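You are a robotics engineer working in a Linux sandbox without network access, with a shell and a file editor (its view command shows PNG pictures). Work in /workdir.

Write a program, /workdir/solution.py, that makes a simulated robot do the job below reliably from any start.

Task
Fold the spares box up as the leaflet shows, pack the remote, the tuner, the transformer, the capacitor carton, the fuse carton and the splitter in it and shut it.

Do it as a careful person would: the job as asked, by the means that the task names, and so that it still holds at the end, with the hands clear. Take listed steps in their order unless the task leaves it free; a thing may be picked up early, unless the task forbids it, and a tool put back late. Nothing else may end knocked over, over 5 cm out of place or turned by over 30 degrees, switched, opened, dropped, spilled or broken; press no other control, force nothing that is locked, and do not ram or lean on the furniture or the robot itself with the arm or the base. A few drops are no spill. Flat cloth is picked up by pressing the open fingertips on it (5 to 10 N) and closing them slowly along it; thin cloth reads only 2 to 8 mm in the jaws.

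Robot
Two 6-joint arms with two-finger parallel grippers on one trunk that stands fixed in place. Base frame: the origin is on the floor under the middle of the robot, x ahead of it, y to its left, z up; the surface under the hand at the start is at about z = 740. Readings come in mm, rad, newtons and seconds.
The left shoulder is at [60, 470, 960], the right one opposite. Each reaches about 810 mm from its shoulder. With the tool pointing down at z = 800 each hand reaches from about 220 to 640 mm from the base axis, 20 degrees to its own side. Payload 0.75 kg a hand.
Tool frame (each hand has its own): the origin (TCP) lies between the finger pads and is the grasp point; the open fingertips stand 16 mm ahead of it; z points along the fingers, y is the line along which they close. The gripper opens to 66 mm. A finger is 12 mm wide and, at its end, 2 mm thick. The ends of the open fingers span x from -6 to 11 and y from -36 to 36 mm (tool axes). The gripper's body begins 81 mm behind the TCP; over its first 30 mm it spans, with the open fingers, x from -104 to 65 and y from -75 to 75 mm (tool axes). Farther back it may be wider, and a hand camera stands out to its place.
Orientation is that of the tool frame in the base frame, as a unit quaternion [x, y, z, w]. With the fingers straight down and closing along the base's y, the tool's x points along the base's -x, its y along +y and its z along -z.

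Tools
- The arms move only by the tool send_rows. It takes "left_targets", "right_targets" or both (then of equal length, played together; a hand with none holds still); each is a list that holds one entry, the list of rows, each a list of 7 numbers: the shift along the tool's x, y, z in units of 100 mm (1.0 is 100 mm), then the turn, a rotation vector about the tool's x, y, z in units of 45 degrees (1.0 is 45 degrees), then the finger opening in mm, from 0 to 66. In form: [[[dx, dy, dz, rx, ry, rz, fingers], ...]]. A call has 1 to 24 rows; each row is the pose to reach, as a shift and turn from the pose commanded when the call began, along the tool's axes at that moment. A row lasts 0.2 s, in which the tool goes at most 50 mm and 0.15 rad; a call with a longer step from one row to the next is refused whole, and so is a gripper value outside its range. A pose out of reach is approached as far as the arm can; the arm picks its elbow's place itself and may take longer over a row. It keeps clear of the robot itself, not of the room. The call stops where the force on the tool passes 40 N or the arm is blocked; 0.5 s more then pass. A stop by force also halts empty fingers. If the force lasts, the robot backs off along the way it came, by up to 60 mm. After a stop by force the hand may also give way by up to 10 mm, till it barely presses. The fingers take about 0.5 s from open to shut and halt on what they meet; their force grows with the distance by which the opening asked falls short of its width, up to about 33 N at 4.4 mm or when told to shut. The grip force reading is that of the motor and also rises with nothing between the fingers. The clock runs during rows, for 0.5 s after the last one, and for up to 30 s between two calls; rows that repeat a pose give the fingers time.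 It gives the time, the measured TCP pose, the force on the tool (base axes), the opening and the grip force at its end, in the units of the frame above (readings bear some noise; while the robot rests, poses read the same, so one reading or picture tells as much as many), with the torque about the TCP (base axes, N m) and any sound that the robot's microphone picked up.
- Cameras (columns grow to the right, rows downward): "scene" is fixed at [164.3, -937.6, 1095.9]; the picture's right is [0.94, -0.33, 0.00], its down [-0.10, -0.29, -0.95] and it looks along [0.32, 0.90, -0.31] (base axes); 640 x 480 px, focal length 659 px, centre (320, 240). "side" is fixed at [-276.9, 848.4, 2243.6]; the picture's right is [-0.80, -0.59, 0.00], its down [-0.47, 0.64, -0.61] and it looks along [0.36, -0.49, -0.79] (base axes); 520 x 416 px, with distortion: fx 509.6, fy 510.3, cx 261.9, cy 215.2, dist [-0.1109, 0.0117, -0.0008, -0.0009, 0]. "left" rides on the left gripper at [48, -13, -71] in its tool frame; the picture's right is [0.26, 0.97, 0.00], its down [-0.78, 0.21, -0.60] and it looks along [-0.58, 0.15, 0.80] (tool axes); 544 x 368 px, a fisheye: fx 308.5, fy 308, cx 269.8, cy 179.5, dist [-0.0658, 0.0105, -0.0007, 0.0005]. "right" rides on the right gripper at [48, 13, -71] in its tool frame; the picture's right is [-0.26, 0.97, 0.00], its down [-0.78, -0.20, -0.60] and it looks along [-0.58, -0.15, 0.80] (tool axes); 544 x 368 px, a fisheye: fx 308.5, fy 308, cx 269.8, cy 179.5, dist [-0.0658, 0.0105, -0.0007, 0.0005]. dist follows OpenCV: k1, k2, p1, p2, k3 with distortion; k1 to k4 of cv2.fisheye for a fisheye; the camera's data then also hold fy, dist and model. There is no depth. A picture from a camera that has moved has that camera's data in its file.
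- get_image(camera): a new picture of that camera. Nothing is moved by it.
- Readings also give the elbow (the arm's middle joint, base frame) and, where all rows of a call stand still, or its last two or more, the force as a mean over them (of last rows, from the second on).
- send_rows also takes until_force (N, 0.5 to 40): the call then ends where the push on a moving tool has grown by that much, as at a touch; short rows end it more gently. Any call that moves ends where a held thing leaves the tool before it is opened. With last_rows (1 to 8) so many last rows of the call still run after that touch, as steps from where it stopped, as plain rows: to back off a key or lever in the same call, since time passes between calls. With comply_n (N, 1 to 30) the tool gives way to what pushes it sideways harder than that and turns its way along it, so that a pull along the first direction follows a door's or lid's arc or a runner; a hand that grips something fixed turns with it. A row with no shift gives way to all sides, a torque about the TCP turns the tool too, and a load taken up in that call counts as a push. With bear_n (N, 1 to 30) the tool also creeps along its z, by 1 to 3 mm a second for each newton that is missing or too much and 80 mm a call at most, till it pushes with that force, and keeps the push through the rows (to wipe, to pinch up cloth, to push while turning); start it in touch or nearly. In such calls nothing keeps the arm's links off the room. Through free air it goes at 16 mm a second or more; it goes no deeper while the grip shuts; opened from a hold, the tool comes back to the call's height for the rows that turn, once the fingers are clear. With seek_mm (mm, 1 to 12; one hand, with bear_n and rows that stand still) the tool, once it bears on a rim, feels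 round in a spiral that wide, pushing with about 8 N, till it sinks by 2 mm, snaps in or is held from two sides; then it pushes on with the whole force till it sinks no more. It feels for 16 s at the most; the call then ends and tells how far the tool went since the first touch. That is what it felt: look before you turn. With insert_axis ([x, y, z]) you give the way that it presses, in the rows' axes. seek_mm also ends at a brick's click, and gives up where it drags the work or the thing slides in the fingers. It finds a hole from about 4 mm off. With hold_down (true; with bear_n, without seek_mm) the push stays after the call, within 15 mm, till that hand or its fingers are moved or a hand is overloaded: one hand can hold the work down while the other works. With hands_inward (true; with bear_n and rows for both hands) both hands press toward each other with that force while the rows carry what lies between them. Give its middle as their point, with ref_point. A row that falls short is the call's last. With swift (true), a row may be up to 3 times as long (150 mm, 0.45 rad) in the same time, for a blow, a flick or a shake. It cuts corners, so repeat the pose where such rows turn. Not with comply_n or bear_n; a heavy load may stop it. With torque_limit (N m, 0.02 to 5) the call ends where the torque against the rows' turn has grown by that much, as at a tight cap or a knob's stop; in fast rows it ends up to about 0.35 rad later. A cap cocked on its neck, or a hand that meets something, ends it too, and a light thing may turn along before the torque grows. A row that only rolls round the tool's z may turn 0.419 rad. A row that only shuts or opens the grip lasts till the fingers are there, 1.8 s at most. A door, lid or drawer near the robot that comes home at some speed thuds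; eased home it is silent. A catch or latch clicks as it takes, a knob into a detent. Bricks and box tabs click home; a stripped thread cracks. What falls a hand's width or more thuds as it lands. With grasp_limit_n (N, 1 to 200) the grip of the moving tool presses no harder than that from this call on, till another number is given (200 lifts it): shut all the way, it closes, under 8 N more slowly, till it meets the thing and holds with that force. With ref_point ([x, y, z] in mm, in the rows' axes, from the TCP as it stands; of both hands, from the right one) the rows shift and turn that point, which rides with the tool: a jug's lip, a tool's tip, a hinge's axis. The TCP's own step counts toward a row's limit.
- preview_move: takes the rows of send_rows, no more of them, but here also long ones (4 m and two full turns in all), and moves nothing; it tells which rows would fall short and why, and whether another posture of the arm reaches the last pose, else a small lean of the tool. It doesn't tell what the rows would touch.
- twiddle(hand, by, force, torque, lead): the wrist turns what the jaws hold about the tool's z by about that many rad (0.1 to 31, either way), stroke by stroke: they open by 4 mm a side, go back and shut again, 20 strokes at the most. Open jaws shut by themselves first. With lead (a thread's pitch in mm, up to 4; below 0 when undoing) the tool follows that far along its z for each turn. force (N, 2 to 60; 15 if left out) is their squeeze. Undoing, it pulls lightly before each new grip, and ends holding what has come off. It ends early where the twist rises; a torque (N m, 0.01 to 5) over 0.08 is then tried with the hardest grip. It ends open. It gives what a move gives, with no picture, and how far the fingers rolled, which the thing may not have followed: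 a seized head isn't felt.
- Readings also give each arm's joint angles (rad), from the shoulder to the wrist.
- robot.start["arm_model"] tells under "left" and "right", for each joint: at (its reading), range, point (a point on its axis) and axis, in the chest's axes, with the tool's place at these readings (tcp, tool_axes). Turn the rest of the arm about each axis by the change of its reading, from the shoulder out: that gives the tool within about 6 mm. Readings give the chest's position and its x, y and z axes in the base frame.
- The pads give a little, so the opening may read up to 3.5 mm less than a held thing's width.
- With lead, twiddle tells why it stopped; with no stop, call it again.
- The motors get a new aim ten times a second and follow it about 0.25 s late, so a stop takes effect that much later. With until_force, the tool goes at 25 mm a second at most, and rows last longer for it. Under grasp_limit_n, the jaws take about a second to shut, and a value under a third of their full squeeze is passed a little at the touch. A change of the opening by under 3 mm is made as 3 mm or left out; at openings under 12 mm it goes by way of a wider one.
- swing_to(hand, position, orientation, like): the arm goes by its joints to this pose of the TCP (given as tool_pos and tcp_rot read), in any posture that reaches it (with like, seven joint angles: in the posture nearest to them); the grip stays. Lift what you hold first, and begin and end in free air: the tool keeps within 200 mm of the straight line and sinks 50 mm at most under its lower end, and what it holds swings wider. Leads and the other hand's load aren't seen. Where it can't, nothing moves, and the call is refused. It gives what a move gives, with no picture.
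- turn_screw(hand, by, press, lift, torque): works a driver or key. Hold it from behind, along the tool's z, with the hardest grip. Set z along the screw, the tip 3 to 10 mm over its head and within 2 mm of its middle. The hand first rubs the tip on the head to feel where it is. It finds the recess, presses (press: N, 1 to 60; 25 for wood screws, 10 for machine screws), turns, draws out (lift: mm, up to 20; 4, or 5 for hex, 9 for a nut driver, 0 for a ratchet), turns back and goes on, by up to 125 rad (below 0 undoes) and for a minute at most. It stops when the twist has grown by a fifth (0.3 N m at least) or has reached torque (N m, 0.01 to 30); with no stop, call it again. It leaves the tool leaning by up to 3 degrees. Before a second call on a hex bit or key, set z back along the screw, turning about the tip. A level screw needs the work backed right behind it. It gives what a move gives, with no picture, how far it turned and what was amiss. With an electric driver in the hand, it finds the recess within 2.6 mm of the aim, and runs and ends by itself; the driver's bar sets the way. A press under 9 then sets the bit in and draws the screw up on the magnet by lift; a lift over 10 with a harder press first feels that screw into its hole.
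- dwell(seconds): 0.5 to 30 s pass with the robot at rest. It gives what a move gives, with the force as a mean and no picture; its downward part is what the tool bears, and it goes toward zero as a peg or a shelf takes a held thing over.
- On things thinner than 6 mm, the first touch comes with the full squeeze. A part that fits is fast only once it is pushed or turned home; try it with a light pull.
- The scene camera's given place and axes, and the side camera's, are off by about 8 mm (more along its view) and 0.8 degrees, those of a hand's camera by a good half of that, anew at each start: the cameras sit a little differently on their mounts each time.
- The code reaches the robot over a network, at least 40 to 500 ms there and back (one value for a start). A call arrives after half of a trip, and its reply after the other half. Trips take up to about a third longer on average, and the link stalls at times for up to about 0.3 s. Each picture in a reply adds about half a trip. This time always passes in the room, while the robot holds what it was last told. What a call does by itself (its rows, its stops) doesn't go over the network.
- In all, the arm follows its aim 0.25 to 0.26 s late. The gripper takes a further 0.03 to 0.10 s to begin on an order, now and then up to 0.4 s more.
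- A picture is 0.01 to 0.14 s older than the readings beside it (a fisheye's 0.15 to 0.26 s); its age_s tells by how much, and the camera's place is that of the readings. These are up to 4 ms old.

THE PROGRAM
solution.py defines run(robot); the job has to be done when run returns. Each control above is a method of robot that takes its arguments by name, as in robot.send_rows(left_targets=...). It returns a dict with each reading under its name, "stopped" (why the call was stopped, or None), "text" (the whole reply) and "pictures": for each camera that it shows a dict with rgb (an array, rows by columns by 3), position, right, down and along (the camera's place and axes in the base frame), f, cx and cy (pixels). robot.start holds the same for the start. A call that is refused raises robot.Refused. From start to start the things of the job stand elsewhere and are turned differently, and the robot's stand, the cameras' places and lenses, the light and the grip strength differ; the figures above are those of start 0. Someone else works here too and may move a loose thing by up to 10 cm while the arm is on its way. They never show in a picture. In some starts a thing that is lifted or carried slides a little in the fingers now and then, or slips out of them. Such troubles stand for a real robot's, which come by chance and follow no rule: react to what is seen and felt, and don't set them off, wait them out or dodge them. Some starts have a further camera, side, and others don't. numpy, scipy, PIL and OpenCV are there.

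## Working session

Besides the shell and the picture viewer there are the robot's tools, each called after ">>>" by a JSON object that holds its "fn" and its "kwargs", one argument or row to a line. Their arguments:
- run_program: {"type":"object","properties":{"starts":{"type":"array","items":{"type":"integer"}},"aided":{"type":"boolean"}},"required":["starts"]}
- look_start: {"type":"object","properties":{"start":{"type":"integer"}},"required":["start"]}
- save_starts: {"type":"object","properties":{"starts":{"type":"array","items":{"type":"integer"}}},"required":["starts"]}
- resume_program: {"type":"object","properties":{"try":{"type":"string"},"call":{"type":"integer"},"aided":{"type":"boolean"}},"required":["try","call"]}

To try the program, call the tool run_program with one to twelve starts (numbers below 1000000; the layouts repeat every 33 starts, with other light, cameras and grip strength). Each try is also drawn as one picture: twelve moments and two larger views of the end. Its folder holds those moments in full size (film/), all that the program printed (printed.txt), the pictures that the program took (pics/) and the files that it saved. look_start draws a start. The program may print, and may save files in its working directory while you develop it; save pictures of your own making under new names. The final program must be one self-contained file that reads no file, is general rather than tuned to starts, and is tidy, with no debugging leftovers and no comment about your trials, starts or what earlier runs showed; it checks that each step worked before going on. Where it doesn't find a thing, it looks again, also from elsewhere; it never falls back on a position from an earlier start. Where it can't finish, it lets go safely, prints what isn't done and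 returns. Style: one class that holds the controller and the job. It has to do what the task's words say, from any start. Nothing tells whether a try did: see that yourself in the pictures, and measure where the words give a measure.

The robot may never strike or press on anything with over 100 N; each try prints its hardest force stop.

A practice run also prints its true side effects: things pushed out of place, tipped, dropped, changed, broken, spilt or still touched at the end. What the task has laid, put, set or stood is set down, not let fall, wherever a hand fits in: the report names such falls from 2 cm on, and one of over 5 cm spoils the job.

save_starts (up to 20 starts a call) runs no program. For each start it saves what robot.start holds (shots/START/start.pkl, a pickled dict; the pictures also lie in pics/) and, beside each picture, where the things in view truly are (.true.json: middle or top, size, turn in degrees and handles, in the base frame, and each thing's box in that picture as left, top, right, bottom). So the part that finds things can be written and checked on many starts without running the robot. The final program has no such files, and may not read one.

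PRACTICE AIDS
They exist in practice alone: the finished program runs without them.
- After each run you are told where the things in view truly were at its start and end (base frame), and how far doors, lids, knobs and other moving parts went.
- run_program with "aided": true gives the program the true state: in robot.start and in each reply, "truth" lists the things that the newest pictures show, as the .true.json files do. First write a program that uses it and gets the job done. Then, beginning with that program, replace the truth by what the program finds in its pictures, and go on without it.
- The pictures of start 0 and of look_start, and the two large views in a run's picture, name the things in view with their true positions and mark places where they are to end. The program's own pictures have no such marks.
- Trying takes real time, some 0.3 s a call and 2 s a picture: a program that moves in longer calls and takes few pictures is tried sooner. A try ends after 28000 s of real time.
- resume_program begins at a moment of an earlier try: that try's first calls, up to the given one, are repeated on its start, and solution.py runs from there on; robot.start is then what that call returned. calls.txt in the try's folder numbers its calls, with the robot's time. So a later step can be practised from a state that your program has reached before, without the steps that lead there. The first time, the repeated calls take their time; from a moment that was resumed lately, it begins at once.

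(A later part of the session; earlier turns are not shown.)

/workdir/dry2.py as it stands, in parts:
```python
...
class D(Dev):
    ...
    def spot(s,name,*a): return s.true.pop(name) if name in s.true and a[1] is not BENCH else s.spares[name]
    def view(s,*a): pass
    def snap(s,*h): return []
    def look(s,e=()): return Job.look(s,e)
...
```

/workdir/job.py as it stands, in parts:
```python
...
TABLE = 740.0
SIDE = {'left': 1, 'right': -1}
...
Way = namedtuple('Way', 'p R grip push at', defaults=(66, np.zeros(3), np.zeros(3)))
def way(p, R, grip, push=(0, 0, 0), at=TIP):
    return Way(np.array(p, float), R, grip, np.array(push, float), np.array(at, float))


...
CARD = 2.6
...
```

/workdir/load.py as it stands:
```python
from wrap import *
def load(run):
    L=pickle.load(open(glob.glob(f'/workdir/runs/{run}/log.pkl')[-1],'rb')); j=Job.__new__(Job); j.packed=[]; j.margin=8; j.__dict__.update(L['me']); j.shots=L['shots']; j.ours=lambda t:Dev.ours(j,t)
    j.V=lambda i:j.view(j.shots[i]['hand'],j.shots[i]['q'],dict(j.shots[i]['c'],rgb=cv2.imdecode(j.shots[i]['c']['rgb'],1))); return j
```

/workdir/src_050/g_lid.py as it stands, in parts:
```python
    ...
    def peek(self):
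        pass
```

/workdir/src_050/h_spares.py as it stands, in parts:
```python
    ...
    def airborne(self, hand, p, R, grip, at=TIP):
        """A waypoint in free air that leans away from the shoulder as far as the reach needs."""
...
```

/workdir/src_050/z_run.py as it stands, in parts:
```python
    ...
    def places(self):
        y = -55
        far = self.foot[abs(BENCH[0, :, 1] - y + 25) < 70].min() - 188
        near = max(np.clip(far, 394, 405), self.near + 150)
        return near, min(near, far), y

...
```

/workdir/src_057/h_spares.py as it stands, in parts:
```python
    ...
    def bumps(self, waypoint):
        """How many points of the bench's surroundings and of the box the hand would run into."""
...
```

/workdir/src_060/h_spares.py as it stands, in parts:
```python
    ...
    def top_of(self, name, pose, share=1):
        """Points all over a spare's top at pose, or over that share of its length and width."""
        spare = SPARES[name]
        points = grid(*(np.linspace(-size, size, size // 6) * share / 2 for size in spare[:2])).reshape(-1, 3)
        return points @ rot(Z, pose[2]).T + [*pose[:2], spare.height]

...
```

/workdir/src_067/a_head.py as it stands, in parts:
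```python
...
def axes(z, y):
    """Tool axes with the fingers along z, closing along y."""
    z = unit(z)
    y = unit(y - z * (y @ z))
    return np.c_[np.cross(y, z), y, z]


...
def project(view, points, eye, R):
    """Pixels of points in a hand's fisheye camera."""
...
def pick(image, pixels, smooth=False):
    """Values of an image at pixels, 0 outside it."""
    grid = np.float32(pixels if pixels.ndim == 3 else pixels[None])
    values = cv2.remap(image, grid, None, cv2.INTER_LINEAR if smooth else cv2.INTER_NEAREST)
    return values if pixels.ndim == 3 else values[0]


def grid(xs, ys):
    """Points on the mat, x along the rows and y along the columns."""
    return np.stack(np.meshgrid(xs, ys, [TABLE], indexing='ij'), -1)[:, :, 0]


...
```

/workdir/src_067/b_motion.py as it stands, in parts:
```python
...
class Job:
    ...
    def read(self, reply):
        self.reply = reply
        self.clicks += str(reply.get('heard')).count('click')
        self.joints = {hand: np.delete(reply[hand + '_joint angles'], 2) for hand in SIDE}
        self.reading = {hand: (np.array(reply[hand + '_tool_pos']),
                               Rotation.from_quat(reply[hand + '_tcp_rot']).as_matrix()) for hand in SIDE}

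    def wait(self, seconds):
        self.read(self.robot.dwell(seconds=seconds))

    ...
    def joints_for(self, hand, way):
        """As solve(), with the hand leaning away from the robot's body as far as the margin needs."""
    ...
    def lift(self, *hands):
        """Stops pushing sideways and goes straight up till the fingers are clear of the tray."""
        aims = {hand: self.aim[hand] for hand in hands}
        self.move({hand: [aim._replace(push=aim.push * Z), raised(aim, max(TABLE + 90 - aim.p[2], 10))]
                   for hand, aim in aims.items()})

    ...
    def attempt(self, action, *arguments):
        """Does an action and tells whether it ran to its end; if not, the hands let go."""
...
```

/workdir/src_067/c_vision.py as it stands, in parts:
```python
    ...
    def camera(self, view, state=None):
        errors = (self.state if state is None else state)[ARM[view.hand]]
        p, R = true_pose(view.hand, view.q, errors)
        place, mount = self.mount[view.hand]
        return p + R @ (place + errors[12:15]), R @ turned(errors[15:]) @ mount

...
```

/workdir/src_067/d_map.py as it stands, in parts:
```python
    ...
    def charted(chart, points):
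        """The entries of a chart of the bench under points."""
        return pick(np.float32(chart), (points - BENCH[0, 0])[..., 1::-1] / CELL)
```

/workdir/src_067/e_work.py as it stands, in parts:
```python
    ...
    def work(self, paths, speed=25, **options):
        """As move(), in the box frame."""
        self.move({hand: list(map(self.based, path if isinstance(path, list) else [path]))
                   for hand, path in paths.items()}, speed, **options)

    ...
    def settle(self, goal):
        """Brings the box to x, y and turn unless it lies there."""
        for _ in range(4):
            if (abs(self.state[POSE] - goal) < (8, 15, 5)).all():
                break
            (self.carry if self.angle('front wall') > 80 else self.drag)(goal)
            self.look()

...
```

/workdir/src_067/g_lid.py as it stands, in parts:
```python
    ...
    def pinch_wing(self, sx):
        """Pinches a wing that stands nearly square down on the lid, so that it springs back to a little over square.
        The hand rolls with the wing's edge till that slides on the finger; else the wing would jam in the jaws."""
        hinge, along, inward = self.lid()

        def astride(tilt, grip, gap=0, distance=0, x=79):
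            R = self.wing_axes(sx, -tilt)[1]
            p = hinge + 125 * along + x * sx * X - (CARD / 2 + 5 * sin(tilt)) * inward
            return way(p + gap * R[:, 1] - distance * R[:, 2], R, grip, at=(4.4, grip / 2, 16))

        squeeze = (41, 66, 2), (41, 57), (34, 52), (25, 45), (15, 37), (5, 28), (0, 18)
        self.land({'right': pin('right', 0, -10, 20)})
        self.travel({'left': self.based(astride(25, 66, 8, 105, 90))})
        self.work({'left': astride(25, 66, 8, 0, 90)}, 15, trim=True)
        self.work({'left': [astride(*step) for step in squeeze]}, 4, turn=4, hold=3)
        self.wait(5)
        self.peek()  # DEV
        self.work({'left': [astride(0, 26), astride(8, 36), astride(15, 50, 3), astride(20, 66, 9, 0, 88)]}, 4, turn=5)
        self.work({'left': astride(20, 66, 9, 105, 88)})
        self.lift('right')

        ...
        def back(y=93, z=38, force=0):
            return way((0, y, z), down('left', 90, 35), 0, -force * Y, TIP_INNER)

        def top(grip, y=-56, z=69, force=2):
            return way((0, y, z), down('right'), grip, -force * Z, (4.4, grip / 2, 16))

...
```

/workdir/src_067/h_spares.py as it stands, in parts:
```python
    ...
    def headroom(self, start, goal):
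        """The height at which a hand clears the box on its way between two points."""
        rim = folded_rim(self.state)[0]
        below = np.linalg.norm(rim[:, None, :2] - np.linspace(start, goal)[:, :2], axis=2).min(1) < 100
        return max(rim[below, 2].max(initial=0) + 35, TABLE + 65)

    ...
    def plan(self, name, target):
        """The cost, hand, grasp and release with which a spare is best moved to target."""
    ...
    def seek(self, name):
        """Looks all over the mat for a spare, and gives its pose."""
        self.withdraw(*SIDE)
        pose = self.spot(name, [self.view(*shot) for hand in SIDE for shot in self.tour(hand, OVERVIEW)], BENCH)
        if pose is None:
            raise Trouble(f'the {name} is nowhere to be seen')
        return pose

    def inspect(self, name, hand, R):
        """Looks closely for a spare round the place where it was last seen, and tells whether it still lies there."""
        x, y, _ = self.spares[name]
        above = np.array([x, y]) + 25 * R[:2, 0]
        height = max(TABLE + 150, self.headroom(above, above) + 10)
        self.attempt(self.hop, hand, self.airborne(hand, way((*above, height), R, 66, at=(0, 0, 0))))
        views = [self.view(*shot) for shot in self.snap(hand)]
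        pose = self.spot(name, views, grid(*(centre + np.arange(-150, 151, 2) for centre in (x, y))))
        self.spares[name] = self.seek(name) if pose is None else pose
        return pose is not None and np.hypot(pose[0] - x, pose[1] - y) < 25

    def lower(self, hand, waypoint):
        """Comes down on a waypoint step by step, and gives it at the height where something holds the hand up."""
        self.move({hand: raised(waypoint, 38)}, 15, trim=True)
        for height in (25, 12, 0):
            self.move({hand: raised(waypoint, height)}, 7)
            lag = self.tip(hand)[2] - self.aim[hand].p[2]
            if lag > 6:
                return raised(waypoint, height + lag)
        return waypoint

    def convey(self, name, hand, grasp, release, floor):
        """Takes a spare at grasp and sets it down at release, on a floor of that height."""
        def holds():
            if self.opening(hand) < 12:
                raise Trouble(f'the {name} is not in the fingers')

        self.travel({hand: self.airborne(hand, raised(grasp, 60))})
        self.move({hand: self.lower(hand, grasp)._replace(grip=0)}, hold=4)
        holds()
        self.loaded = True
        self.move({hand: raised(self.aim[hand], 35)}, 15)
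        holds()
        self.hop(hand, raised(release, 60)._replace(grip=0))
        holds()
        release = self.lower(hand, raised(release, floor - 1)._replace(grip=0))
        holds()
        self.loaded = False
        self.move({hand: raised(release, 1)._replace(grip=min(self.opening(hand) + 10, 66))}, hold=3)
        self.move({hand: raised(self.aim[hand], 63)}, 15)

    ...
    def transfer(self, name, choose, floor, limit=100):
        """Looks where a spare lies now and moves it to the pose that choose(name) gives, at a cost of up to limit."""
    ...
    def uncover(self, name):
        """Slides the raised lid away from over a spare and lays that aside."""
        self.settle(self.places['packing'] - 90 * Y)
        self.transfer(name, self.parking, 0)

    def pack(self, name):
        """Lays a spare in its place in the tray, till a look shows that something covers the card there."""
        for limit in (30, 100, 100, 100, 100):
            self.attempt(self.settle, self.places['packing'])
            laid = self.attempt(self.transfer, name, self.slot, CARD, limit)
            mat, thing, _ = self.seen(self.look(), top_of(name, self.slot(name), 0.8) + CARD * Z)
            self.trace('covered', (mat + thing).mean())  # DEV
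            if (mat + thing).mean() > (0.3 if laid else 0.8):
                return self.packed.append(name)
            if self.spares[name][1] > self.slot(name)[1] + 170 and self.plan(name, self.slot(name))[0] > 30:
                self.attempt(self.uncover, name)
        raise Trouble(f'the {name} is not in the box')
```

View /workdir/v/a.png

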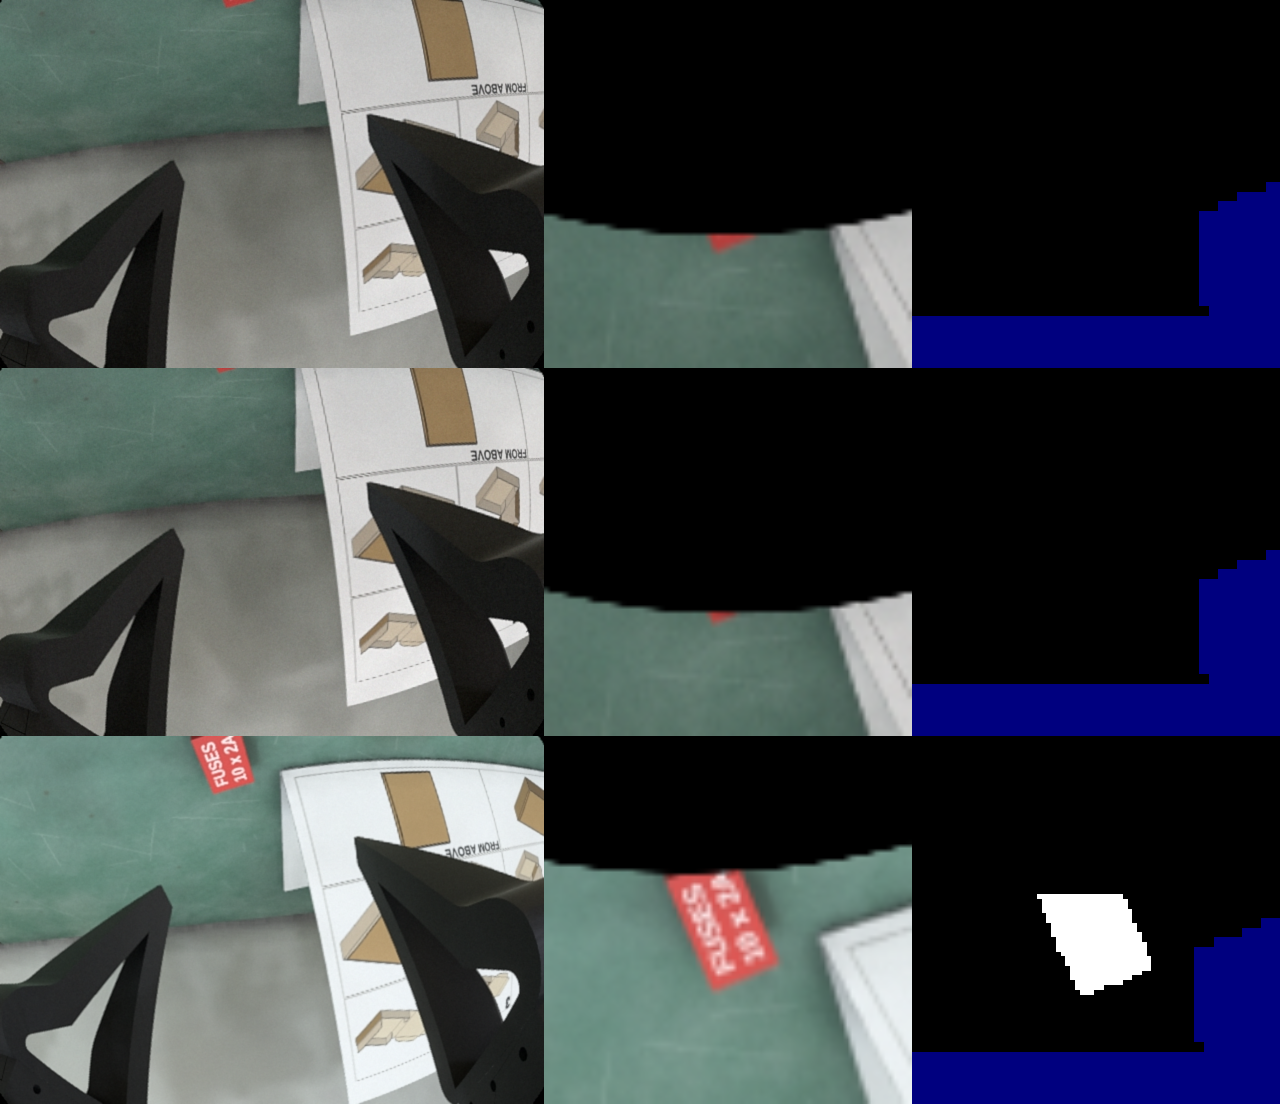

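```bash
cd /workdir && for s in 67 65 51 58; do echo "=== $s"; ./lg 068_start$s | awk '/KEPT pack the splitter/{f=1} f' | cut -c1-150 | tail -32; done
```

```text
=== 67
755 peek fW=90 Wt=78 iW=101 bW=90 lid=68 flap=58 nw=94 fw=92
756 m r (0,-86,135) e(0,2,1) g35
757 m r (-2,-79,106) e(-2,-1,-2) g35
758 m r (2,-72,96) e(2,1,1) g35
759 m l (1,109,41) e(1,-1,3) g0
760 m l (5,95,40) e(5,2,2) g0
761 m r (0,-67,94) e(0,2,1) g35 l (1,92,39) e(1,-1,1) g0
761 . 3.2 0.4
762 peek fW=90 Wt=78 iW=101 bW=90 lid=70 flap=86 nbe=90 fbe=90
763 m r (1,-64,90) e(1,1,0) g32 l (2,91,40) e(2,-2,2) g0
763 . 2.8 0.7
764 peek fW=90 Wt=78 iW=101 bW=90 lid=71 flap=104 nbe=90 fbe=90
765 m r (1,-61,87) e(1,1,-1) g28 l (3,91,39) e(3,-2,1) g0
765 . 2.7 0.9
766 peek fW=90 Wt=78 iW=101 bW=90 lid=72 flap=122 nbe=90 fbe=90
767 m r (0,-60,78) e(0,3,1) g28 l (2,90,39) e(2,-3,1) g0
767 . 6.2 2.4
768 peek fW=90 Wt=78 iW=101 bW=90 lid=74 flap=126 nbe=90 fbe=90
769 m r (0,-61,69) e(0,5,3) g29 l (0,88,40) e(0,-5,2) g0
769 . 10.0 4.0
770 peek fW=90 Wt=78 iW=101 bW=90 lid=78 flap=128 nbe=90 fbe=90
771 m r (1,-55,71) e(1,1,2) g34 l (-2,87,40) e(-2,-6,2) g0
772 peek fW=90 Wt=78 iW=101 bW=90 lid=81 flap=95 nbe=90 fbe=90
773 m r (-3,-60,46) e(-3,0,-4) g66
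774 peek fW=90 Wt=78 iW=101 bW=90 lid=91 flap=89 nbe=90 ffe=90
775 m r (2,-57,65) e(2,3,3) g66 l (-2,104,41) e(-2,-6,3) g0
776 m l (-3,105,91) e(-3,-5,1) g0 r (1,-57,94) e(1,3,4) g66
778 m l (-27,227,290) e(-2,-3,0) g66 r (-26,-188,291) e(-1,2,1) g66
781 LOOK shut the lid 0.72 (372,-42,0) err [0.1 0.3 -0.9] Wt=78/85 *bW=87/87 *lid=91/90 *flap=88/89 nfe=90/84 ffe=90/84
782 KEPT shut the lid t=1358
784 peek fW=90 Wt=78 iW=101 bW=87 lid=91 flap=88 nfe=90 ffe=90
784 FINISHED
=== 65
748 peek Wt=81 iW=98 bW=90 lid=68 flap=58 nbe=90 nw=91 fw=92
749 m r (-1,-89,135) e(-1,-1,1) g34
750 m r (-2,-80,106) e(-2,-2,-1) g34
751 m r (0,-72,95) e(0,1,0) g35
752 m l (-1,110,39) e(-1,0,1) g0
753 m l (1,94,39) e(1,1,1) g0
754 m r (0,-68,93) e(0,1,0) g35 l (2,92,39) e(2,-1,1) g0
754 . 2.5 0.2
755 peek fW=90 Wt=81 iW=98 bW=90 lid=71 flap=82 nbe=90 fbe=90
756 m r (-1,-64,89) e(-1,1,-1) g32 l (2,92,39) e(2,-1,1) g0
756 . 2.4 0.3
757 peek fW=90 Wt=81 iW=98 bW=90 lid=72 flap=101 nbe=90 fbe=90
758 m r (0,-59,87) e(0,2,-1) g30 l (2,92,39) e(2,-1,1) g0
758 . 3.6 0.9
759 peek fW=90 Wt=81 iW=98 bW=90 lid=73 flap=119 nbe=90 fbe=90
760 m r (-1,-59,77) e(-1,4,0) g29 l (0,88,40) e(0,-5,2) g0
760 . 9.1 3.4
761 peek fW=90 Wt=81 iW=98 bW=90 lid=74 flap=126 nbe=90 fbe=90
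762 m r (-1,-61,68) e(-1,6,2) g30 l (-1,88,40) e(-1,-5,2) g0
762 . 10.5 4.0
763 peek fW=90 Wt=81 iW=98 bW=90 lid=78 flap=126 nbe=90 fbe=90
764 m r (0,-55,70) e(0,1,1) g30 l (-2,88,39) e(-2,-5,1) g0
765 peek fW=90 Wt=81 iW=98 bW=90 lid=82 flap=95 nbe=90 fbe=90
766 m r (-3,-60,46) e(-3,0,-5) g65
767 peek fW=90 Wt=81 iW=98 bW=90 lid=92 flap=89 nbe=90 ffe=90
768 m r (1,-58,65) e(1,2,3) g65 l (-3,107,39) e(-3,-3,1) g0
769 m l (-1,108,91) e(-1,-2,1) g0 r (1,-58,92) e(1,2,2) g65
771 m l (-24,230,290) e(1,0,0) g65 r (-25,-189,291) e(0,1,1) g65
774 LOOK shut the lid 0.57 (396,-38,0) err [0.6 1.3 -0.3] Wt=81/85 *bW=88/87 *lid=92/92 *flap=87/89 ffe=90/85
775 KEPT shut the lid t=1356
777 peek fW=90 Wt=81 iW=98 bW=88 lid=92 flap=87 nfe=90 ffe=90
777 FINISHED
=== 51
722 peek Wt=80 iW=99 bW=90 lid=70 flap=57 nbe=90 nw=93 fw=92
723 m r (-1,-88,135) e(-1,-1,0) g35
724 m r (0,-80,109) e(0,-2,1) g35
725 m r (-1,-75,94) e(-1,-2,-2) g35
726 m l (-2,109,41) e(-2,-1,3) g0
727 m l (1,95,38) e(1,2,0) g0
728 m r (-3,-69,91) e(-3,0,-2) g35 l (3,93,39) e(3,0,1) g0
728 . 0.5 0.0
729 peek fW=90 Wt=80 iW=99 bW=90 lid=71 flap=82 nbe=90 fbe=90
730 m r (-2,-66,86) e(-2,-1,-4) g33 l (3,92,39) e(3,-1,1) g0
730 . -0.7 0.0
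731 peek fW=90 Wt=80 iW=99 bW=90 lid=75 flap=94 nbe=90 fbe=90
732 m r (-2,-63,84) e(-2,-1,-4) g30 l (4,92,39) e(4,-1,1) g0
732 . -0.5 0.0
733 peek fW=90 Wt=80 iW=99 bW=90 lid=76 flap=118 nbe=90 fbe=90
734 m r (-2,-61,76) e(-2,2,-1) g29 l (3,89,40) e(3,-4,2) g0
734 . 6.2 1.5
735 peek fW=90 Wt=80 iW=99 bW=90 lid=75 flap=123 nbe=90 fbe=90
736 m r (-2,-63,66) e(-2,4,0) g30 l (4,89,40) e(4,-4,2) g0
736 . 7.9 3.5
737 peek fW=90 Wt=80 iW=99 bW=90 lid=79 flap=124 nbe=90 fbe=90
738 m r (-2,-57,67) e(-2,-1,-2) g32 l (-1,86,40) e(-1,-7,2) g0
739 peek fW=90 Wt=80 iW=99 bW=90 lid=83 flap=95 nbe=90 fbe=90
740 m r (-6,-60,45) e(-6,0,-6) g65
741 peek fW=90 Wt=80 iW=99 bW=90 lid=92 flap=89 nfe=90 nbe=90
742 m r (-1,-59,61) e(-1,1,-1) g65 l (-3,104,40) e(-3,-6,2) g0
743 m l (-2,105,92) e(-2,-5,2) g0 r (-1,-58,89) e(-1,2,-1) g65
745 m l (-27,227,291) e(-2,-3,1) g65 r (-26,-189,288) e(-1,1,-2) g65
748 LOOK shut the lid 0.67 (372,-40,-1) err [0.3 0.9 -0. ] Wt=80/85 *bW=88/87 *lid=93/95 *flap=87/89 nfe=90/84 ffe=90/84
749 KEPT shut the lid t=1346
751 peek fW=90 Wt=80 iW=99 bW=88 lid=93 flap=87 nfe=90 ffe=90
751 FINISHED
=== 58
748 peek fW=90 Wt=79 iW=100 bW=90 lid=66 flap=58 nw=93 fw=95
749 m r (2,-88,135) e(2,0,1) g34
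750 m r (1,-78,109) e(1,0,1) g34
751 m r (2,-73,96) e(2,0,1) g34
752 m l (0,109,42) e(0,-1,4) g0
753 m l (4,96,41) e(4,3,3) g0
754 m r (1,-68,93) e(1,1,0) g35 l (2,91,38) e(2,-2,0) g0
754 . 3.3 0.5
755 peek fW=90 Wt=79 iW=100 bW=90 lid=70 flap=88 nbe=90 fbe=90
756 m r (0,-65,88) e(0,-1,-2) g33 l (3,91,38) e(3,-2,0) g0
756 . 1.8 0.4
757 peek fW=90 Wt=79 iW=100 bW=90 lid=71 flap=102 nbe=90 fbe=90
758 m r (1,-61,87) e(1,1,-1) g31 l (2,90,38) e(2,-3,0) g0
758 . 3.3 0.8
759 peek fW=90 Wt=79 iW=100 bW=90 lid=73 flap=121 nbe=90 fbe=90
760 m r (0,-61,76) e(0,2,-1) g31 l (0,89,38) e(0,-4,0) g0
760 . 6.3 2.4
761 peek fW=90 Wt=79 iW=100 bW=90 lid=75 flap=124 nbe=90 fbe=90
762 m r (1,-64,67) e(1,2,1) g31 l (0,88,39) e(0,-5,1) g0
762 . 6.9 4.0
763 peek fW=90 Wt=79 iW=100 bW=90 lid=78 flap=122 nbe=90 fbe=90
764 m r (1,-56,69) e(1,0,0) g33 l (-4,86,39) e(-4,-7,1) g0
765 peek fW=90 Wt=79 iW=100 bW=90 lid=82 flap=95 nbe=90 fbe=90
766 m r (-1,-61,47) e(-1,-1,-4) g65
767 peek fW=90 Wt=79 iW=100 bW=90 lid=91 flap=89 nbe=90 ffe=90
768 m r (2,-59,63) e(2,1,1) g65 l (-4,104,40) e(-4,-6,2) g0
769 m l (-3,104,92) e(-3,-6,2) g0 r (3,-60,92) e(3,0,2) g65
771 m l (-25,224,291) e(0,-6,1) g65 r (-25,-190,290) e(0,0,0) g65
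774 LOOK shut the lid 0.71 (390,-41,0) err [-1. 1. 0.4] Wt=79/85 *bW=90/89 *lid=91/95 *flap=89/89 nfe=90/84 ffe=90/83
775 KEPT shut the lid t=1334
777 peek fW=90 Wt=79 iW=100 bW=90 lid=91 flap=89 nfe=90 nbe=90 ffe=90
777 FINISHED
```

```bash
cd /workdir && ./lg 068_start56 | awk '/HIDDEN/{f=1} f' | cut -c1-170 | head -110 | grep -v -E "g6[456]$" 
```

```text
545 HIDDEN remote
546 m r (1,-91,89) e(1,-3,-1) g40
547 m r (2,-90,37) e(2,-2,0) g40
548 m r (1,-90,25) e(1,-1,1) g40
549 m r (0,-90,24) e(0,-1,0) g8
550 m r (1,-92,24) e(1,-2,0) g8
551 m r (2,-89,25) e(2,-1,1) g40
552 m r (1,-88,92) e(1,0,2) g40
556 LOOK pack the remote 0.78 (370,-34,0) err [-0.5 0.8 0. ] Wt=78/84 nfe=90/84
556 . remote 1.2 left
564 SEEN remote (422,214,21) err (-7,-2,-89) False
564 . remote 69.2 left
564 TROUBLE the remote cannot be taken
570 LOOK pack the remote 0.77 (371,-34,0) err [0.5 1.1 0. ] Wt=78/84 nfe=90/84
570 . covered 0.0
571 m r (0,-89,90) e(0,-1,0) g40
572 m r (0,-89,38) e(0,-1,1) g40
573 m r (1,-88,25) e(1,0,1) g40
574 m r (0,-88,24) e(0,0,0) g8
575 m r (-1,-84,24) e(-1,4,0) g8
576 m r (0,-86,23) e(-1,2,-1) g8
577 m r (0,-87,23) e(0,1,-1) g40
578 m r (-1,-87,88) e(-1,1,-2) g40
582 LOOK pack the remote 0.80 (367,-119,1) err [-0.8 0.6 0.4] Wt=78/84 nfe=90/84
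582 . remote 14.7 left
590 SEEN remote (424,214,21) err (-5,-2,-89) True
590 . remote 14.7 left
596 m l (62,333,12) e(2,0,1) g41
597 m l (62,335,44) e(2,3,-2) g41
598 m l (61,336,201) e(1,4,-2) g41
599 m l (141,453,203) e(0,3,0) g41
600 m l (140,453,66) e(-1,4,2) g41
601 m l (142,453,42) e(1,3,1) g41
602 m l (141,449,28) e(0,0,0) g41
603 m l (142,449,16) e(1,-1,1) g41
604 m l (143,448,9) e(2,-2,6) g41
605 m l (141,449,10) e(0,-1,0) g51
606 m l (141,449,72) e(0,-1,-1) g51
607 m l (141,449,73) e(0,-1,0) g51
609 m r (0,-89,90) e(0,-1,0) g40
610 m r (2,-88,50) e(2,1,13) g41 Fr(-8,-6,30)/(-1,-2,8)
611 !! stopped in row 2 (right hand): the force on the tool passed its limit at 53 N (the readings are from after the stop); the commanded pose is now the measured one st
611 TROUBLE stopped in row 2 (right hand): the force on the tool passed its limit at 53 N (the readings are from after the stop); the commanded pose is now the measured o
612 m l (-1,458,235) e(-2,1,-1) g66 r (6,-87,66) e(1,1,-1) g52
613 m l (-1,457,273) e(-2,0,-2) g66 r (5,-88,103) e(-1,0,-3) g52
613 . remote 8.4 left
616 m r (5,-88,106) e(0,0,0) g52
621 SEEN remote (502,332,-30) err (-1,0,90) True
621 . remote 8.4 left
627 m l (140,450,3) e(1,0,-1) g41
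628 m l (139,450,37) e(0,1,-2) g41
629 m l (139,451,200) e(0,1,-3) g41
631 m l (-2,57,200) e(-2,0,-4) g41
632 m l (-1,57,64) e(-1,0,-3) g41
633 m l (0,58,45) e(0,1,-2) g41
634 m l (-1,51,43) e(-1,-6,10) g41
635 m l (-2,56,46) e(-2,-1,2) g51
636 m l (-2,55,112) e(-2,-2,5) g51
637 m l (2,58,205) e(2,1,1) g51
643 LOOK pack the remote 0.80 (358,-140,-3) err [-0.3 2.1 0.1] iW=91/99 nfe=90/84
643 . covered 0.7
644 KEPT pack the remote t=1031
645 m r (2,-88,92) e(2,0,2) g40
646 m r (1,-88,40) e(1,1,3) g40
647 m r (0,-88,23) e(0,1,-1) g40
648 m r (0,-88,22) e(0,0,-2) g8
649 m r (2,-90,23) e(2,-2,-1) g8
650 m r (1,-89,22) e(1,-1,-2) g40
651 m r (1,-89,89) e(1,0,-1) g40
655 LOOK pack the tuner 0.76 (373,-32,0) err [-0.2 1.3 -0.1] iW=92/99 nfe=90/84 fw=90/85
655 . tuner 2.1 right
```

```bash
cd /workdir && for d in runs/057_* runs/061_* runs/068_* runs/060_*; do r=$(basename $d); ./lg $r | awk '/KEPT find/{f=1} /KEPT make room/{f=0} /KEPT fold the flap/{f=1} /KEPT pack the splitter/{f=0} f' | grep -B3 -E "TROUBLE|left the tool" | grep -v injected | awk -v r=$r 'NR==1{print "== " r} {print}' | cut -c1-130 | grep -E -B3 "==|not in the fingers|left the tool" | head -24; done 2>/dev/null | head -150
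```

```text
== 057_start11
84 m l (-13,407,39) e(1,1,0) g56
85 m l (-13,407,4) e(0,0,0) g56
86 m l (-16,408,2) e(-2,1,-2) g0
86 TROUBLE the transformer is not in the fingers
--
99 m l (54,391,41) e(-1,0,2) g56
100 m l (56,390,3) e(1,-1,-1) g56
101 m l (56,391,3) e(1,0,-1) g31
102 !! stopped in row 3 (left hand): the held thing left the tool; the commanded pose is now the measured one stopped in row 3 (le
102 TROUBLE stopped in row 3 (left hand): the held thing left the tool; the commanded pose is now the measured one
== 057_start31
655 m r (-155,-310,53) e(0,0,0) g48
656 !! right hand out of reach, approached as far as the arm can: row 1 (row 1: the arm would meet the robot's body; short by 16.0
656 m r (-155,-310,52) e(0,0,0) g0
656 TROUBLE the splitter is not in the fingers
--
674 m r (-152,-311,39) e(0,0,0) g48
675 !! right hand out of reach, approached as far as the arm can: row 1 (row 1: the arm would meet the robot's body; short by 17.0
675 m r (-153,-311,38) e(0,0,0) g0
675 TROUBLE the splitter is not in the fingers
--
694 m r (-157,-309,49) e(0,0,0) g48
695 !! right hand out of reach, approached as far as the arm can: row 1 (row 1: the arm would meet the robot's body; short by 14.0
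695 m r (-157,-308,49) e(0,0,0) g0
695 TROUBLE the splitter is not in the fingers
== 057_start6
576 m r (-18,-305,39) e(0,1,0) g57
577 m r (-17,-307,4) e(0,-1,0) g57
578 m r (-18,-308,3) e(0,-2,-1) g0
578 TROUBLE the capacitor carton is not in the fingers
== 057_start7
569 m l (12,379,4) e(0,0,0) g56
570 m l (12,380,3) e(0,1,-1) g31
571 m l (13,378,37) e(1,-1,-2) g32
572 !! stopped in row 1 (left hand): the held thing left the tool; the commanded pose is now the measured one stopped in row 1 (le
572 TROUBLE stopped in row 1 (left hand): the held thing left the tool; the commanded pose is now the measured one
== 061_start22
534 m r (220,-293,18) e(1,2,2) g59
535 m r (222,-293,15) e(3,2,11) g58
536 m r (221,-294,18) e(2,1,3) g0
536 TROUBLE the tuner is not in the fingers
--
559 m r (235,-301,16) e(-1,2,0) g59
560 m r (238,-300,16) e(2,3,12) g58
561 m r (237,-301,16) e(1,2,0) g0
561 TROUBLE the tuner is not in the fingers
== 061_start37
527 m l (157,448,2) e(-2,0,-2) g65
528 m l (157,448,1) e(-2,0,-3) g40
529 m l (159,447,38) e(0,-1,-1) g40
530 !! stopped in row 7 (left hand): the held thing left the tool; the commanded pose is now the measured one heard: thud stopped 
530 TROUBLE stopped in row 7 (left hand): the held thing left the tool; the commanded pose is now the measured one
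== 061_start40
530 m r (154,-261,15) e(-1,1,-1) g60
531 m r (153,-261,4) e(-1,0,0) g60
532 m r (153,-261,3) e(-2,0,-1) g0
532 TROUBLE the tuner is not in the fingers
== 061_start48
72 m l (-121,444,14) e(0,-3,-2) g66
73 m l (-121,444,2) e(-1,-2,-2) g66
74 m l (-122,444,2) e(-2,-3,-2) g0
74 TROUBLE the remote is not in the fingers
== 061_start50
626 m l (12,360,16) e(1,0,0) g55
627 m l (12,360,3) e(1,0,-1) g55
628 m l (11,361,2) e(0,1,-2) g0
628 TROUBLE the transformer is not in the fingers
== 068_start56
== 068_start57
== 068_start58
702 m r (-52,-508,2) e(-1,2,-2) g25
703 m r (-53,-508,36) e(-2,2,-3) g25
704 m r (-52,-508,83) e(-2,2,-3) g25
705 !! stopped in row 12 (right hand): the held thing left the tool; the commanded pose is now the measured one heard: thud stoppe
705 TROUBLE stopped in row 12 (right hand): the held thing left the tool; the commanded pose is now the measured one
--
732 m r (-12,-262,85) e(-1,0,-1) g25
733 m r (33,-45,86) e(-2,0,0) g25
734 m r (34,-45,66) e(-1,0,2) g25
735 !! stopped in row 2 (right hand): the held thing left the tool; the commanded pose is now the measured one stopped in row 2 (r
735 TROUBLE stopped in row 2 (right hand): the held thing left the tool; the commanded pose is now the measured one
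== 068_start60
== 068_start62
== 068_start63
== 068_start64
544 m r (80,-329,14) e(-2,1,-2) g60
545 m r (81,-329,2) e(0,1,-2) g60
546 m r (81,-330,1) e(0,1,-3) g0
546 TROUBLE the tuner is not in the fingers
== 068_start65
530 m l (166,336,18) e(-1,-2,2) g65
531 m l (168,335,18) e(1,-3,14) g65
532 m l (166,334,19) e(0,-5,1) g0
532 TROUBLE the remote is not in the fingers
== 068_start67
72 m l (-15,437,18) e(1,0,2) g65
73 m l (-13,436,17) e(4,-2,13) g65 Fl(-9,5,34)/(-15,7,50)
74 m l (-14,438,18) e(3,1,1) g0
74 TROUBLE the remote is not in the fingers
--
93 m l (52,410,14) e(-2,2,-2) g65
94 m l (52,410,2) e(-2,2,-2) g65
95 m l (54,409,2) e(0,0,-2) g41
96 !! stopped in row 3 (left hand): the held thing left the tool; the commanded pose is now the measured one stopped in row 3 (lef
96 TROUBLE stopped in row 3 (left hand): the held thing left the tool; the commanded pose is now the measured one
== 060_start22
== 060_start23
--
702 m r (-38,-37,32) e(-1,1,3) g51
703 m r (-37,-34,31) e(1,4,15) g50
704 m r (-38,-37,32) e(-1,1,1) g0
704 TROUBLE the fuse carton is not in the fingers
== 060_start24
72 m l (155,402,18) e(-1,0,2) g65
73 m l (157,400,17) e(1,-2,13) g65 Fl(-7,4,24)/(-18,11,36)
74 m l (156,401,19) e(0,-1,2) g0
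74 TROUBLE the remote is not in the fingers
== 060_start25
662 m r (99,-479,17) e(-2,0,1) g51
663 m r (99,-479,6) e(-2,0,2) g51
664 m r (98,-479,4) e(-3,1,0) g0
664 TROUBLE the fuse carton is not in the fingers
== 060_start26
503 m l (11,369,17) e(1,-1,1) g65
504 m l (12,371,5) e(1,1,1) g65
505 m l (10,372,2) e(0,2,-2) g0
505 TROUBLE the remote is not in the fingers
--
523 m l (36,315,13) e(0,1,0) g51
524 m l (39,317,16) e(2,3,3) g19
525 m l (37,319,46) e(1,5,-2) g0
525 TROUBLE the remote is not in the fingers
--
537 m l (45,300,26) e(0,1,0) g65
538 m l (45,300,13) e(-1,2,-1) g65
539 m l (49,300,19) e(3,2,5) g0
539 TROUBLE the remote is not in the fingers
--
551 m l (52,283,26) e(-1,-1,0) g65
552 m l (51,282,14) e(-1,-1,0) g65
553 m l (54,281,19) e(1,-3,5) g0
553 TROUBLE the remote is not in the fingers
--
565 m l (61,258,33) e(1,-3,4) g65
566 m l (66,255,31) e(6,-6,15) g63
567 m l (61,256,34) e(1,-5,2) g2
== 060_start27
70 m r (246,-174,44) e(-2,2,-1) g51
71 m r (251,-172,39) e(3,4,7) g51
```

```bash
cd /workdir && python - <<'EOF'
import re
p='src/h_spares.py'; s=open(p).read()
a=s.index("    def inspect(self"); b=s.index("    def lower(self")
s=s[:a]+'''    def inspect(self, name, hand, R):
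        """Looks closely for a spare round the place where it was last seen, else all over the mat, and tells whether
        it still lies there."""
        last = np.r_[self.spares[name][:2], TABLE]
        height = max(150, self.headroom(last, last) - TABLE + 10)
        aim = self.airborne(hand, way(last, axes(-Z, R[:, 1]), 66, at=(-25, 0, height)))
        self.attempt(self.hop, hand, Way(aim.p - aim.R @ aim.at, aim.R))
        views = [self.view(*shot) for shot in self.snap(hand)]
        pose = self.spot(name, views, grid(*(centre + np.arange(-150, 151, 2) for centre in last[:2])))
        self.spares[name] = self.seek(name) if pose is None else pose
        return np.linalg.norm(self.spares[name][:2] - last[:2]) < 25

'''+s[b:]
s=s.replace('''        self.settle(self.places['packing'] - 90 * Y)
        self.transfer(name, self.parking, 0)
''','''        if self.attempt(self.settle, self.places['packing'] - 90 * Y):
            self.attempt(self.transfer, name, self.parking, 0)
        self.look()
''')
s=s.replace('''            self.attempt(self.settle, self.places['packing'])
            laid = self.attempt(self.transfer, name, self.slot, CARD, limit)
''','''            laid = (self.attempt(self.settle, self.places['packing'])
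                    and self.attempt(self.transfer, name, self.slot, CARD, limit))
''')
s=s.replace("                self.attempt(self.uncover, name)\n","                self.uncover(name)\n")
open(p,'w').write(s)
p='src/g_lid.py'; s=open(p).read()
s=s.replace('''        self.peek()  # DEV
        self.work({'right': top(66, -60, 62, 0), 'left': back(110)}, 3)
        self.lift(*SIDE)
''','''        self.wait(12)
        self.peek()  # DEV
        self.work({'right': top(66, -60, 60, 0), 'left': back(110)}, 3)
        self.peek()  # DEV
        self.work({'right': top(66, -60, 50.6, 5)}, 3, hold=5)
        self.peek()  # DEV
        self.work({'right': top(66, -60, 62, 0)}, 3)
        self.lift(*SIDE)
''')
open(p,'w').write(s)
EOF
./build; python chk.py; cat dry2.py; cat dryrun.py | head -60
```

```text
undefined grip top
undefined force top
undefined attrs {'trace', 'peek'}
unused ['__init__']
long []
# whole job with a perfect fake robot, from logged surveys: dry2.py run ...
from load import *
from dryrun import Fake
import os; os.chdir('/tmp')
class D(Dev):
    def measure(s,views,expected):
        for n in expected: s.state[HINGE[n]]=expected[n]
        s.share=1; return True
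    def spot(s,name,*a): return s.true.pop(name) if name in s.true and a[1] is not BENCH else s.spares[name]
    def view(s,*a): pass
    def snap(s,*h): return []
    def look(s,e=()): return Job.look(s,e)
    def seen(s,v,p): return np.ones(2),np.ones(2),0
    def scene(s): return {}
    def save(s): pass
    def survey(s): return s.VV
    def calibrate(s,v): s.share=1; return True
    def chart(s,v): pass
class F(Fake):
    def send_rows(s,**k):
        r=super().send_rows(**k); r['left_opening']=r['right_opening']=30; r['heard']='click, click'; return r
for run in sys.argv[1:]:
    j=load(run); n=int(run.split("start")[1])%33; V=[j.V(i) for i in range(18)]; j.state=j.shots[18]['state'].copy(); j.chart(V); j.spares={}; j.packed=[]; [j.spares.__setitem__(k,j.spot(k,V,BENCH)) for k in SPARES]
    f=F(n); d=D(f); d.VV=V; d.true={k:j.ours(j.t0[k])+[0,0,90*(k=='remote')] for k in SPARES if k in j.t0}
    for k in 'state near left right foot free obstacles spares'.split(): setattr(d,k,getattr(j,k))
    d.aim={h:Way(*d.pose(h)) for h in SIDE}; d.go()
    L=open('log.txt').read().split('\n')
    print(n,'t=%d'%f.t,'calls',d.n,'q4 %.2f'%min(x[4][4] for x in f.trace),[l for l in L if re.search('FAIL|Error|File|TROUB',l)],'costs',*['%s%s%s'%m for m in dict.fromkeys(re.findall(r'\. ([a-z]{3})[a-z ]* (\d+)\.\d (\w)','\n'.join(L)))])
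# kinematic dry run with a perfect robot: reach, limits, row sizes, clearance of platform and table
import pickle,sys,os,importlib
from job import *
from top import truth
BODY=np.array([[4,35,16],[4,-35,16],[0,75,-81],[0,-75,-81],[-104,0,-81],[65,0,-81],[130,0,-140],[0,0,-200]],float)
class Fake:
    Refused=RuntimeError
    def __init__(s,n):
        s.start=pickle.load(open(f'/workdir/shots/{n}/start.pkl','rb')); s.start['truth']=list(truth(n).values()); s.s=dict(s.start); del s.s['truth']
        s.c={h:(np.array(s.s[h+'_tool_pos'])+[2,0,9],down(h)) for h in SIDE}; s.t=0; s.trace=[]
    def send_rows(s,**kw):
        n=0
        for h in SIDE:
            if h+'_targets' in kw:
                p0,R0=s.c[h]; pp,Rp=p0,R0; n=len(kw[h+'_targets'][0])
                for r in kw[h+'_targets'][0]:
                    p,R=p0+R0@r[:3]*100,R0@turned(np.array(r[3:6])*np.pi/4)
                    assert np.linalg.norm(p-pp)<50 and np.linalg.norm(rotvec(Rp.T@R))<.15,'step'; pp,Rp=p,R; s.trace.append((s.t,h,p,R,inverse(h,p,R)))
                s.c[h]=(p,R); q=inverse(h,p,R); q=2*q-inverse(h,*led(h,q,0)); p,R=forward(h,q)[:2]
                s.s[h+'_tool_pos']=p; s.s[h+'_tcp_rot']=Rotation.from_matrix(R).as_quat(); s.s[h+'_joint angles']=np.insert(q,2,0)
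        s.t+=n*.2+1; s.s['time_s']=s.t
        return dict(s.s)
    def get_image(s,camera): s.t+=2; return {'pictures':{camera:dict(s.start['pictures'][camera])},'stopped':None}
    def dwell(s,seconds): s.t+=seconds; return dict(s.s)
if __name__=='__main__':
    np.set_printoptions(precision=2,suppress=True); os.chdir('/tmp'); import solution
    for n in map(int,sys.argv[1].split(',')):
        f=Fake(n); solution.run(f); B=np.array([p+BODY@R.T for t,h,p,R,q in f.trace]); Q=np.array([x[4] for x in f.trace])
        print(n,'s: %d'%f.t,'q4 min %.2f'%Q[:,4].min(),'zmin %d'%B[...,2].min(),'platform %d'%np.maximum(B[...,0]-178,B[...,2]-833).min(),'x-leaf %d'%(B[...,0]-(B[...,2]-740)*.55)[B[...,2]<1010].max(),'z beyond 400: %d'%B[...,2][B[...,1]>400].min())
```

```bash
cd /workdir && sed -i "s/        self.travel({hand: self.airborne(hand, raised(grasp, 60))})/        self.hop(hand, self.airborne(hand, raised(grasp, 60)))/" src/h_spares.py && ./build && cat > t_insp.py <<'EOF'
from load import *
j=load('068_start60'); j.state=j.shots[18]['state'].copy(); v={s['hand']:j.V(i) for i,s in enumerate(j.shots[:18])}
rng=np.random.default_rng(0); bad=0; n=0; worst=[]
for _ in range(500):
    name=rng.choice(list(SPARES)); pose=np.array([rng.uniform(215,690),rng.uniform(-430,530),rng.uniform(-90,90)])
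    if not j.charted(j.free,np.array([[[*pose[:2],0]]]))[0,0]: continue
    j.spares={name:pose,'x':pose}; j.others=lambda n:{}
    cost,hand,grasp,_=j.plan(name,pose)
    if cost>100: continue
    n+=1; last=np.r_[pose[:2],TABLE]; R0=axes(-Z,grasp.R[:,1])
    aim=j.airborne(hand,way(last,R0,66,at=(-25,0,150))); w=Way(aim.p-aim.R@aim.at,aim.R)
    try: q=j.joints_for(hand,w)
    except Trouble: print('no ik',pose.round(),hand,cost); bad+=1; continue
    view=v[hand]._replace(q=q); px=project(view,top_of(name,pose),*j.camera(view))
    vis=(pick(view.kind,px)!=UNSEEN).mean(); lean=np.degrees(np.arccos(-w.R[2,2]))
    b=bumps(w._replace(at=np.zeros(3)),j.obstacles)
    if vis<.8 or lean>25 or b or q[4]<.25: print(name,pose.round(),hand,'cost %.0f vis %.2f lean %.0f z %.0f bumps %d q4 %.2f'%(cost,vis,lean,w.p[2]-TABLE,b,q[4]))
print(n,bad)
EOF
python t_insp.py | tail -40
```

```text
transformer [605. 513.  62.] left cost 4 vis 1.00 lean 0 z 150 bumps 2 q4 1.48
splitter [649. 360. -58.] left cost 33 vis 1.00 lean 9 z 151 bumps 15 q4 1.33
capacitor carton [682. 374.  50.] left cost 76 vis 1.00 lean 15 z 150 bumps 14 q4 1.20
remote [655. 383.  85.] left cost 30 vis 0.94 lean 6 z 149 bumps 20 q4 1.41
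splitter [581. 528. -76.] left cost 9 vis 1.00 lean 0 z 150 bumps 1 q4 1.34
tuner [658. 396. -20.] left cost 30 vis 1.00 lean 3 z 149 bumps 4 q4 1.43
tuner [ 676. -116.   17.] right cost 32 vis 1.00 lean 27 z 145 bumps 0 q4 0.95
453 0
```

```bash
cd /workdir && python dry2.py 057_start8 057_start31 068_start60
```

```text
8 t=1156 calls 542 q4 0.32 [] costs rem1l tun2r tra2l cap11r cap14r fus1r spl1r
31 t=1203 calls 571 q4 0.34 [] costs rem0l spl28r spl20r rem1l tun1r tra1l cap1r fus2r fus3r spl0r
27 t=1195 calls 566 q4 0.29 [] costs fus28r spl0r rem1l tun1r tra2l cap2r fus1r
```

```bash
cd /workdir && sed -i 's/R0=axes(-Z,grasp.R\[:,1\])/R0=axes(grasp.R[:,2]-Z,grasp.R[:,1])/' t_insp.py && python t_insp.py | tail -40;  sed -i 's/R0=axes(grasp.R\[:,2\]-Z,grasp.R\[:,1\])/R0=grasp.R/' t_insp.py && python t_insp.py | grep -v "bumps 0" | tail
```

```text
transformer [605. 513.  62.] left cost 4 vis 1.00 lean 0 z 150 bumps 2 q4 1.48
tuner [ 676. -116.   17.] right cost 32 vis 1.00 lean 29 z 143 bumps 0 q4 0.88
453 0
transformer [605. 513.  62.] left cost 4 vis 1.00 lean 0 z 150 bumps 2 q4 1.48
453 0
```

```bash
cd /workdir && sed -i 's/way(last, axes(-Z, R\[:, 1\]), 66/way(last, axes(R[:, 2] - Z, R[:, 1]), 66/' src/h_spares.py && ./build && python chk.py && grep -n "axes(R\[:, 2\] - Z" job.py && python dry2.py 068_start60 && cp sol_dev.py solution.py && rm -rf src_069 && cp -r src src_069
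```

```text
undefined grip top
undefined force top
undefined attrs {'peek', 'trace'}
unused ['__init__']
long []
1230:        aim = self.airborne(hand, way(last, axes(R[:, 2] - Z, R[:, 1]), 66, at=(-25, 0, height)))
27 t=1196 calls 566 q4 0.29 [] costs fus28r spl0r rem1l tun1r tra2l cap2r fus1r
```

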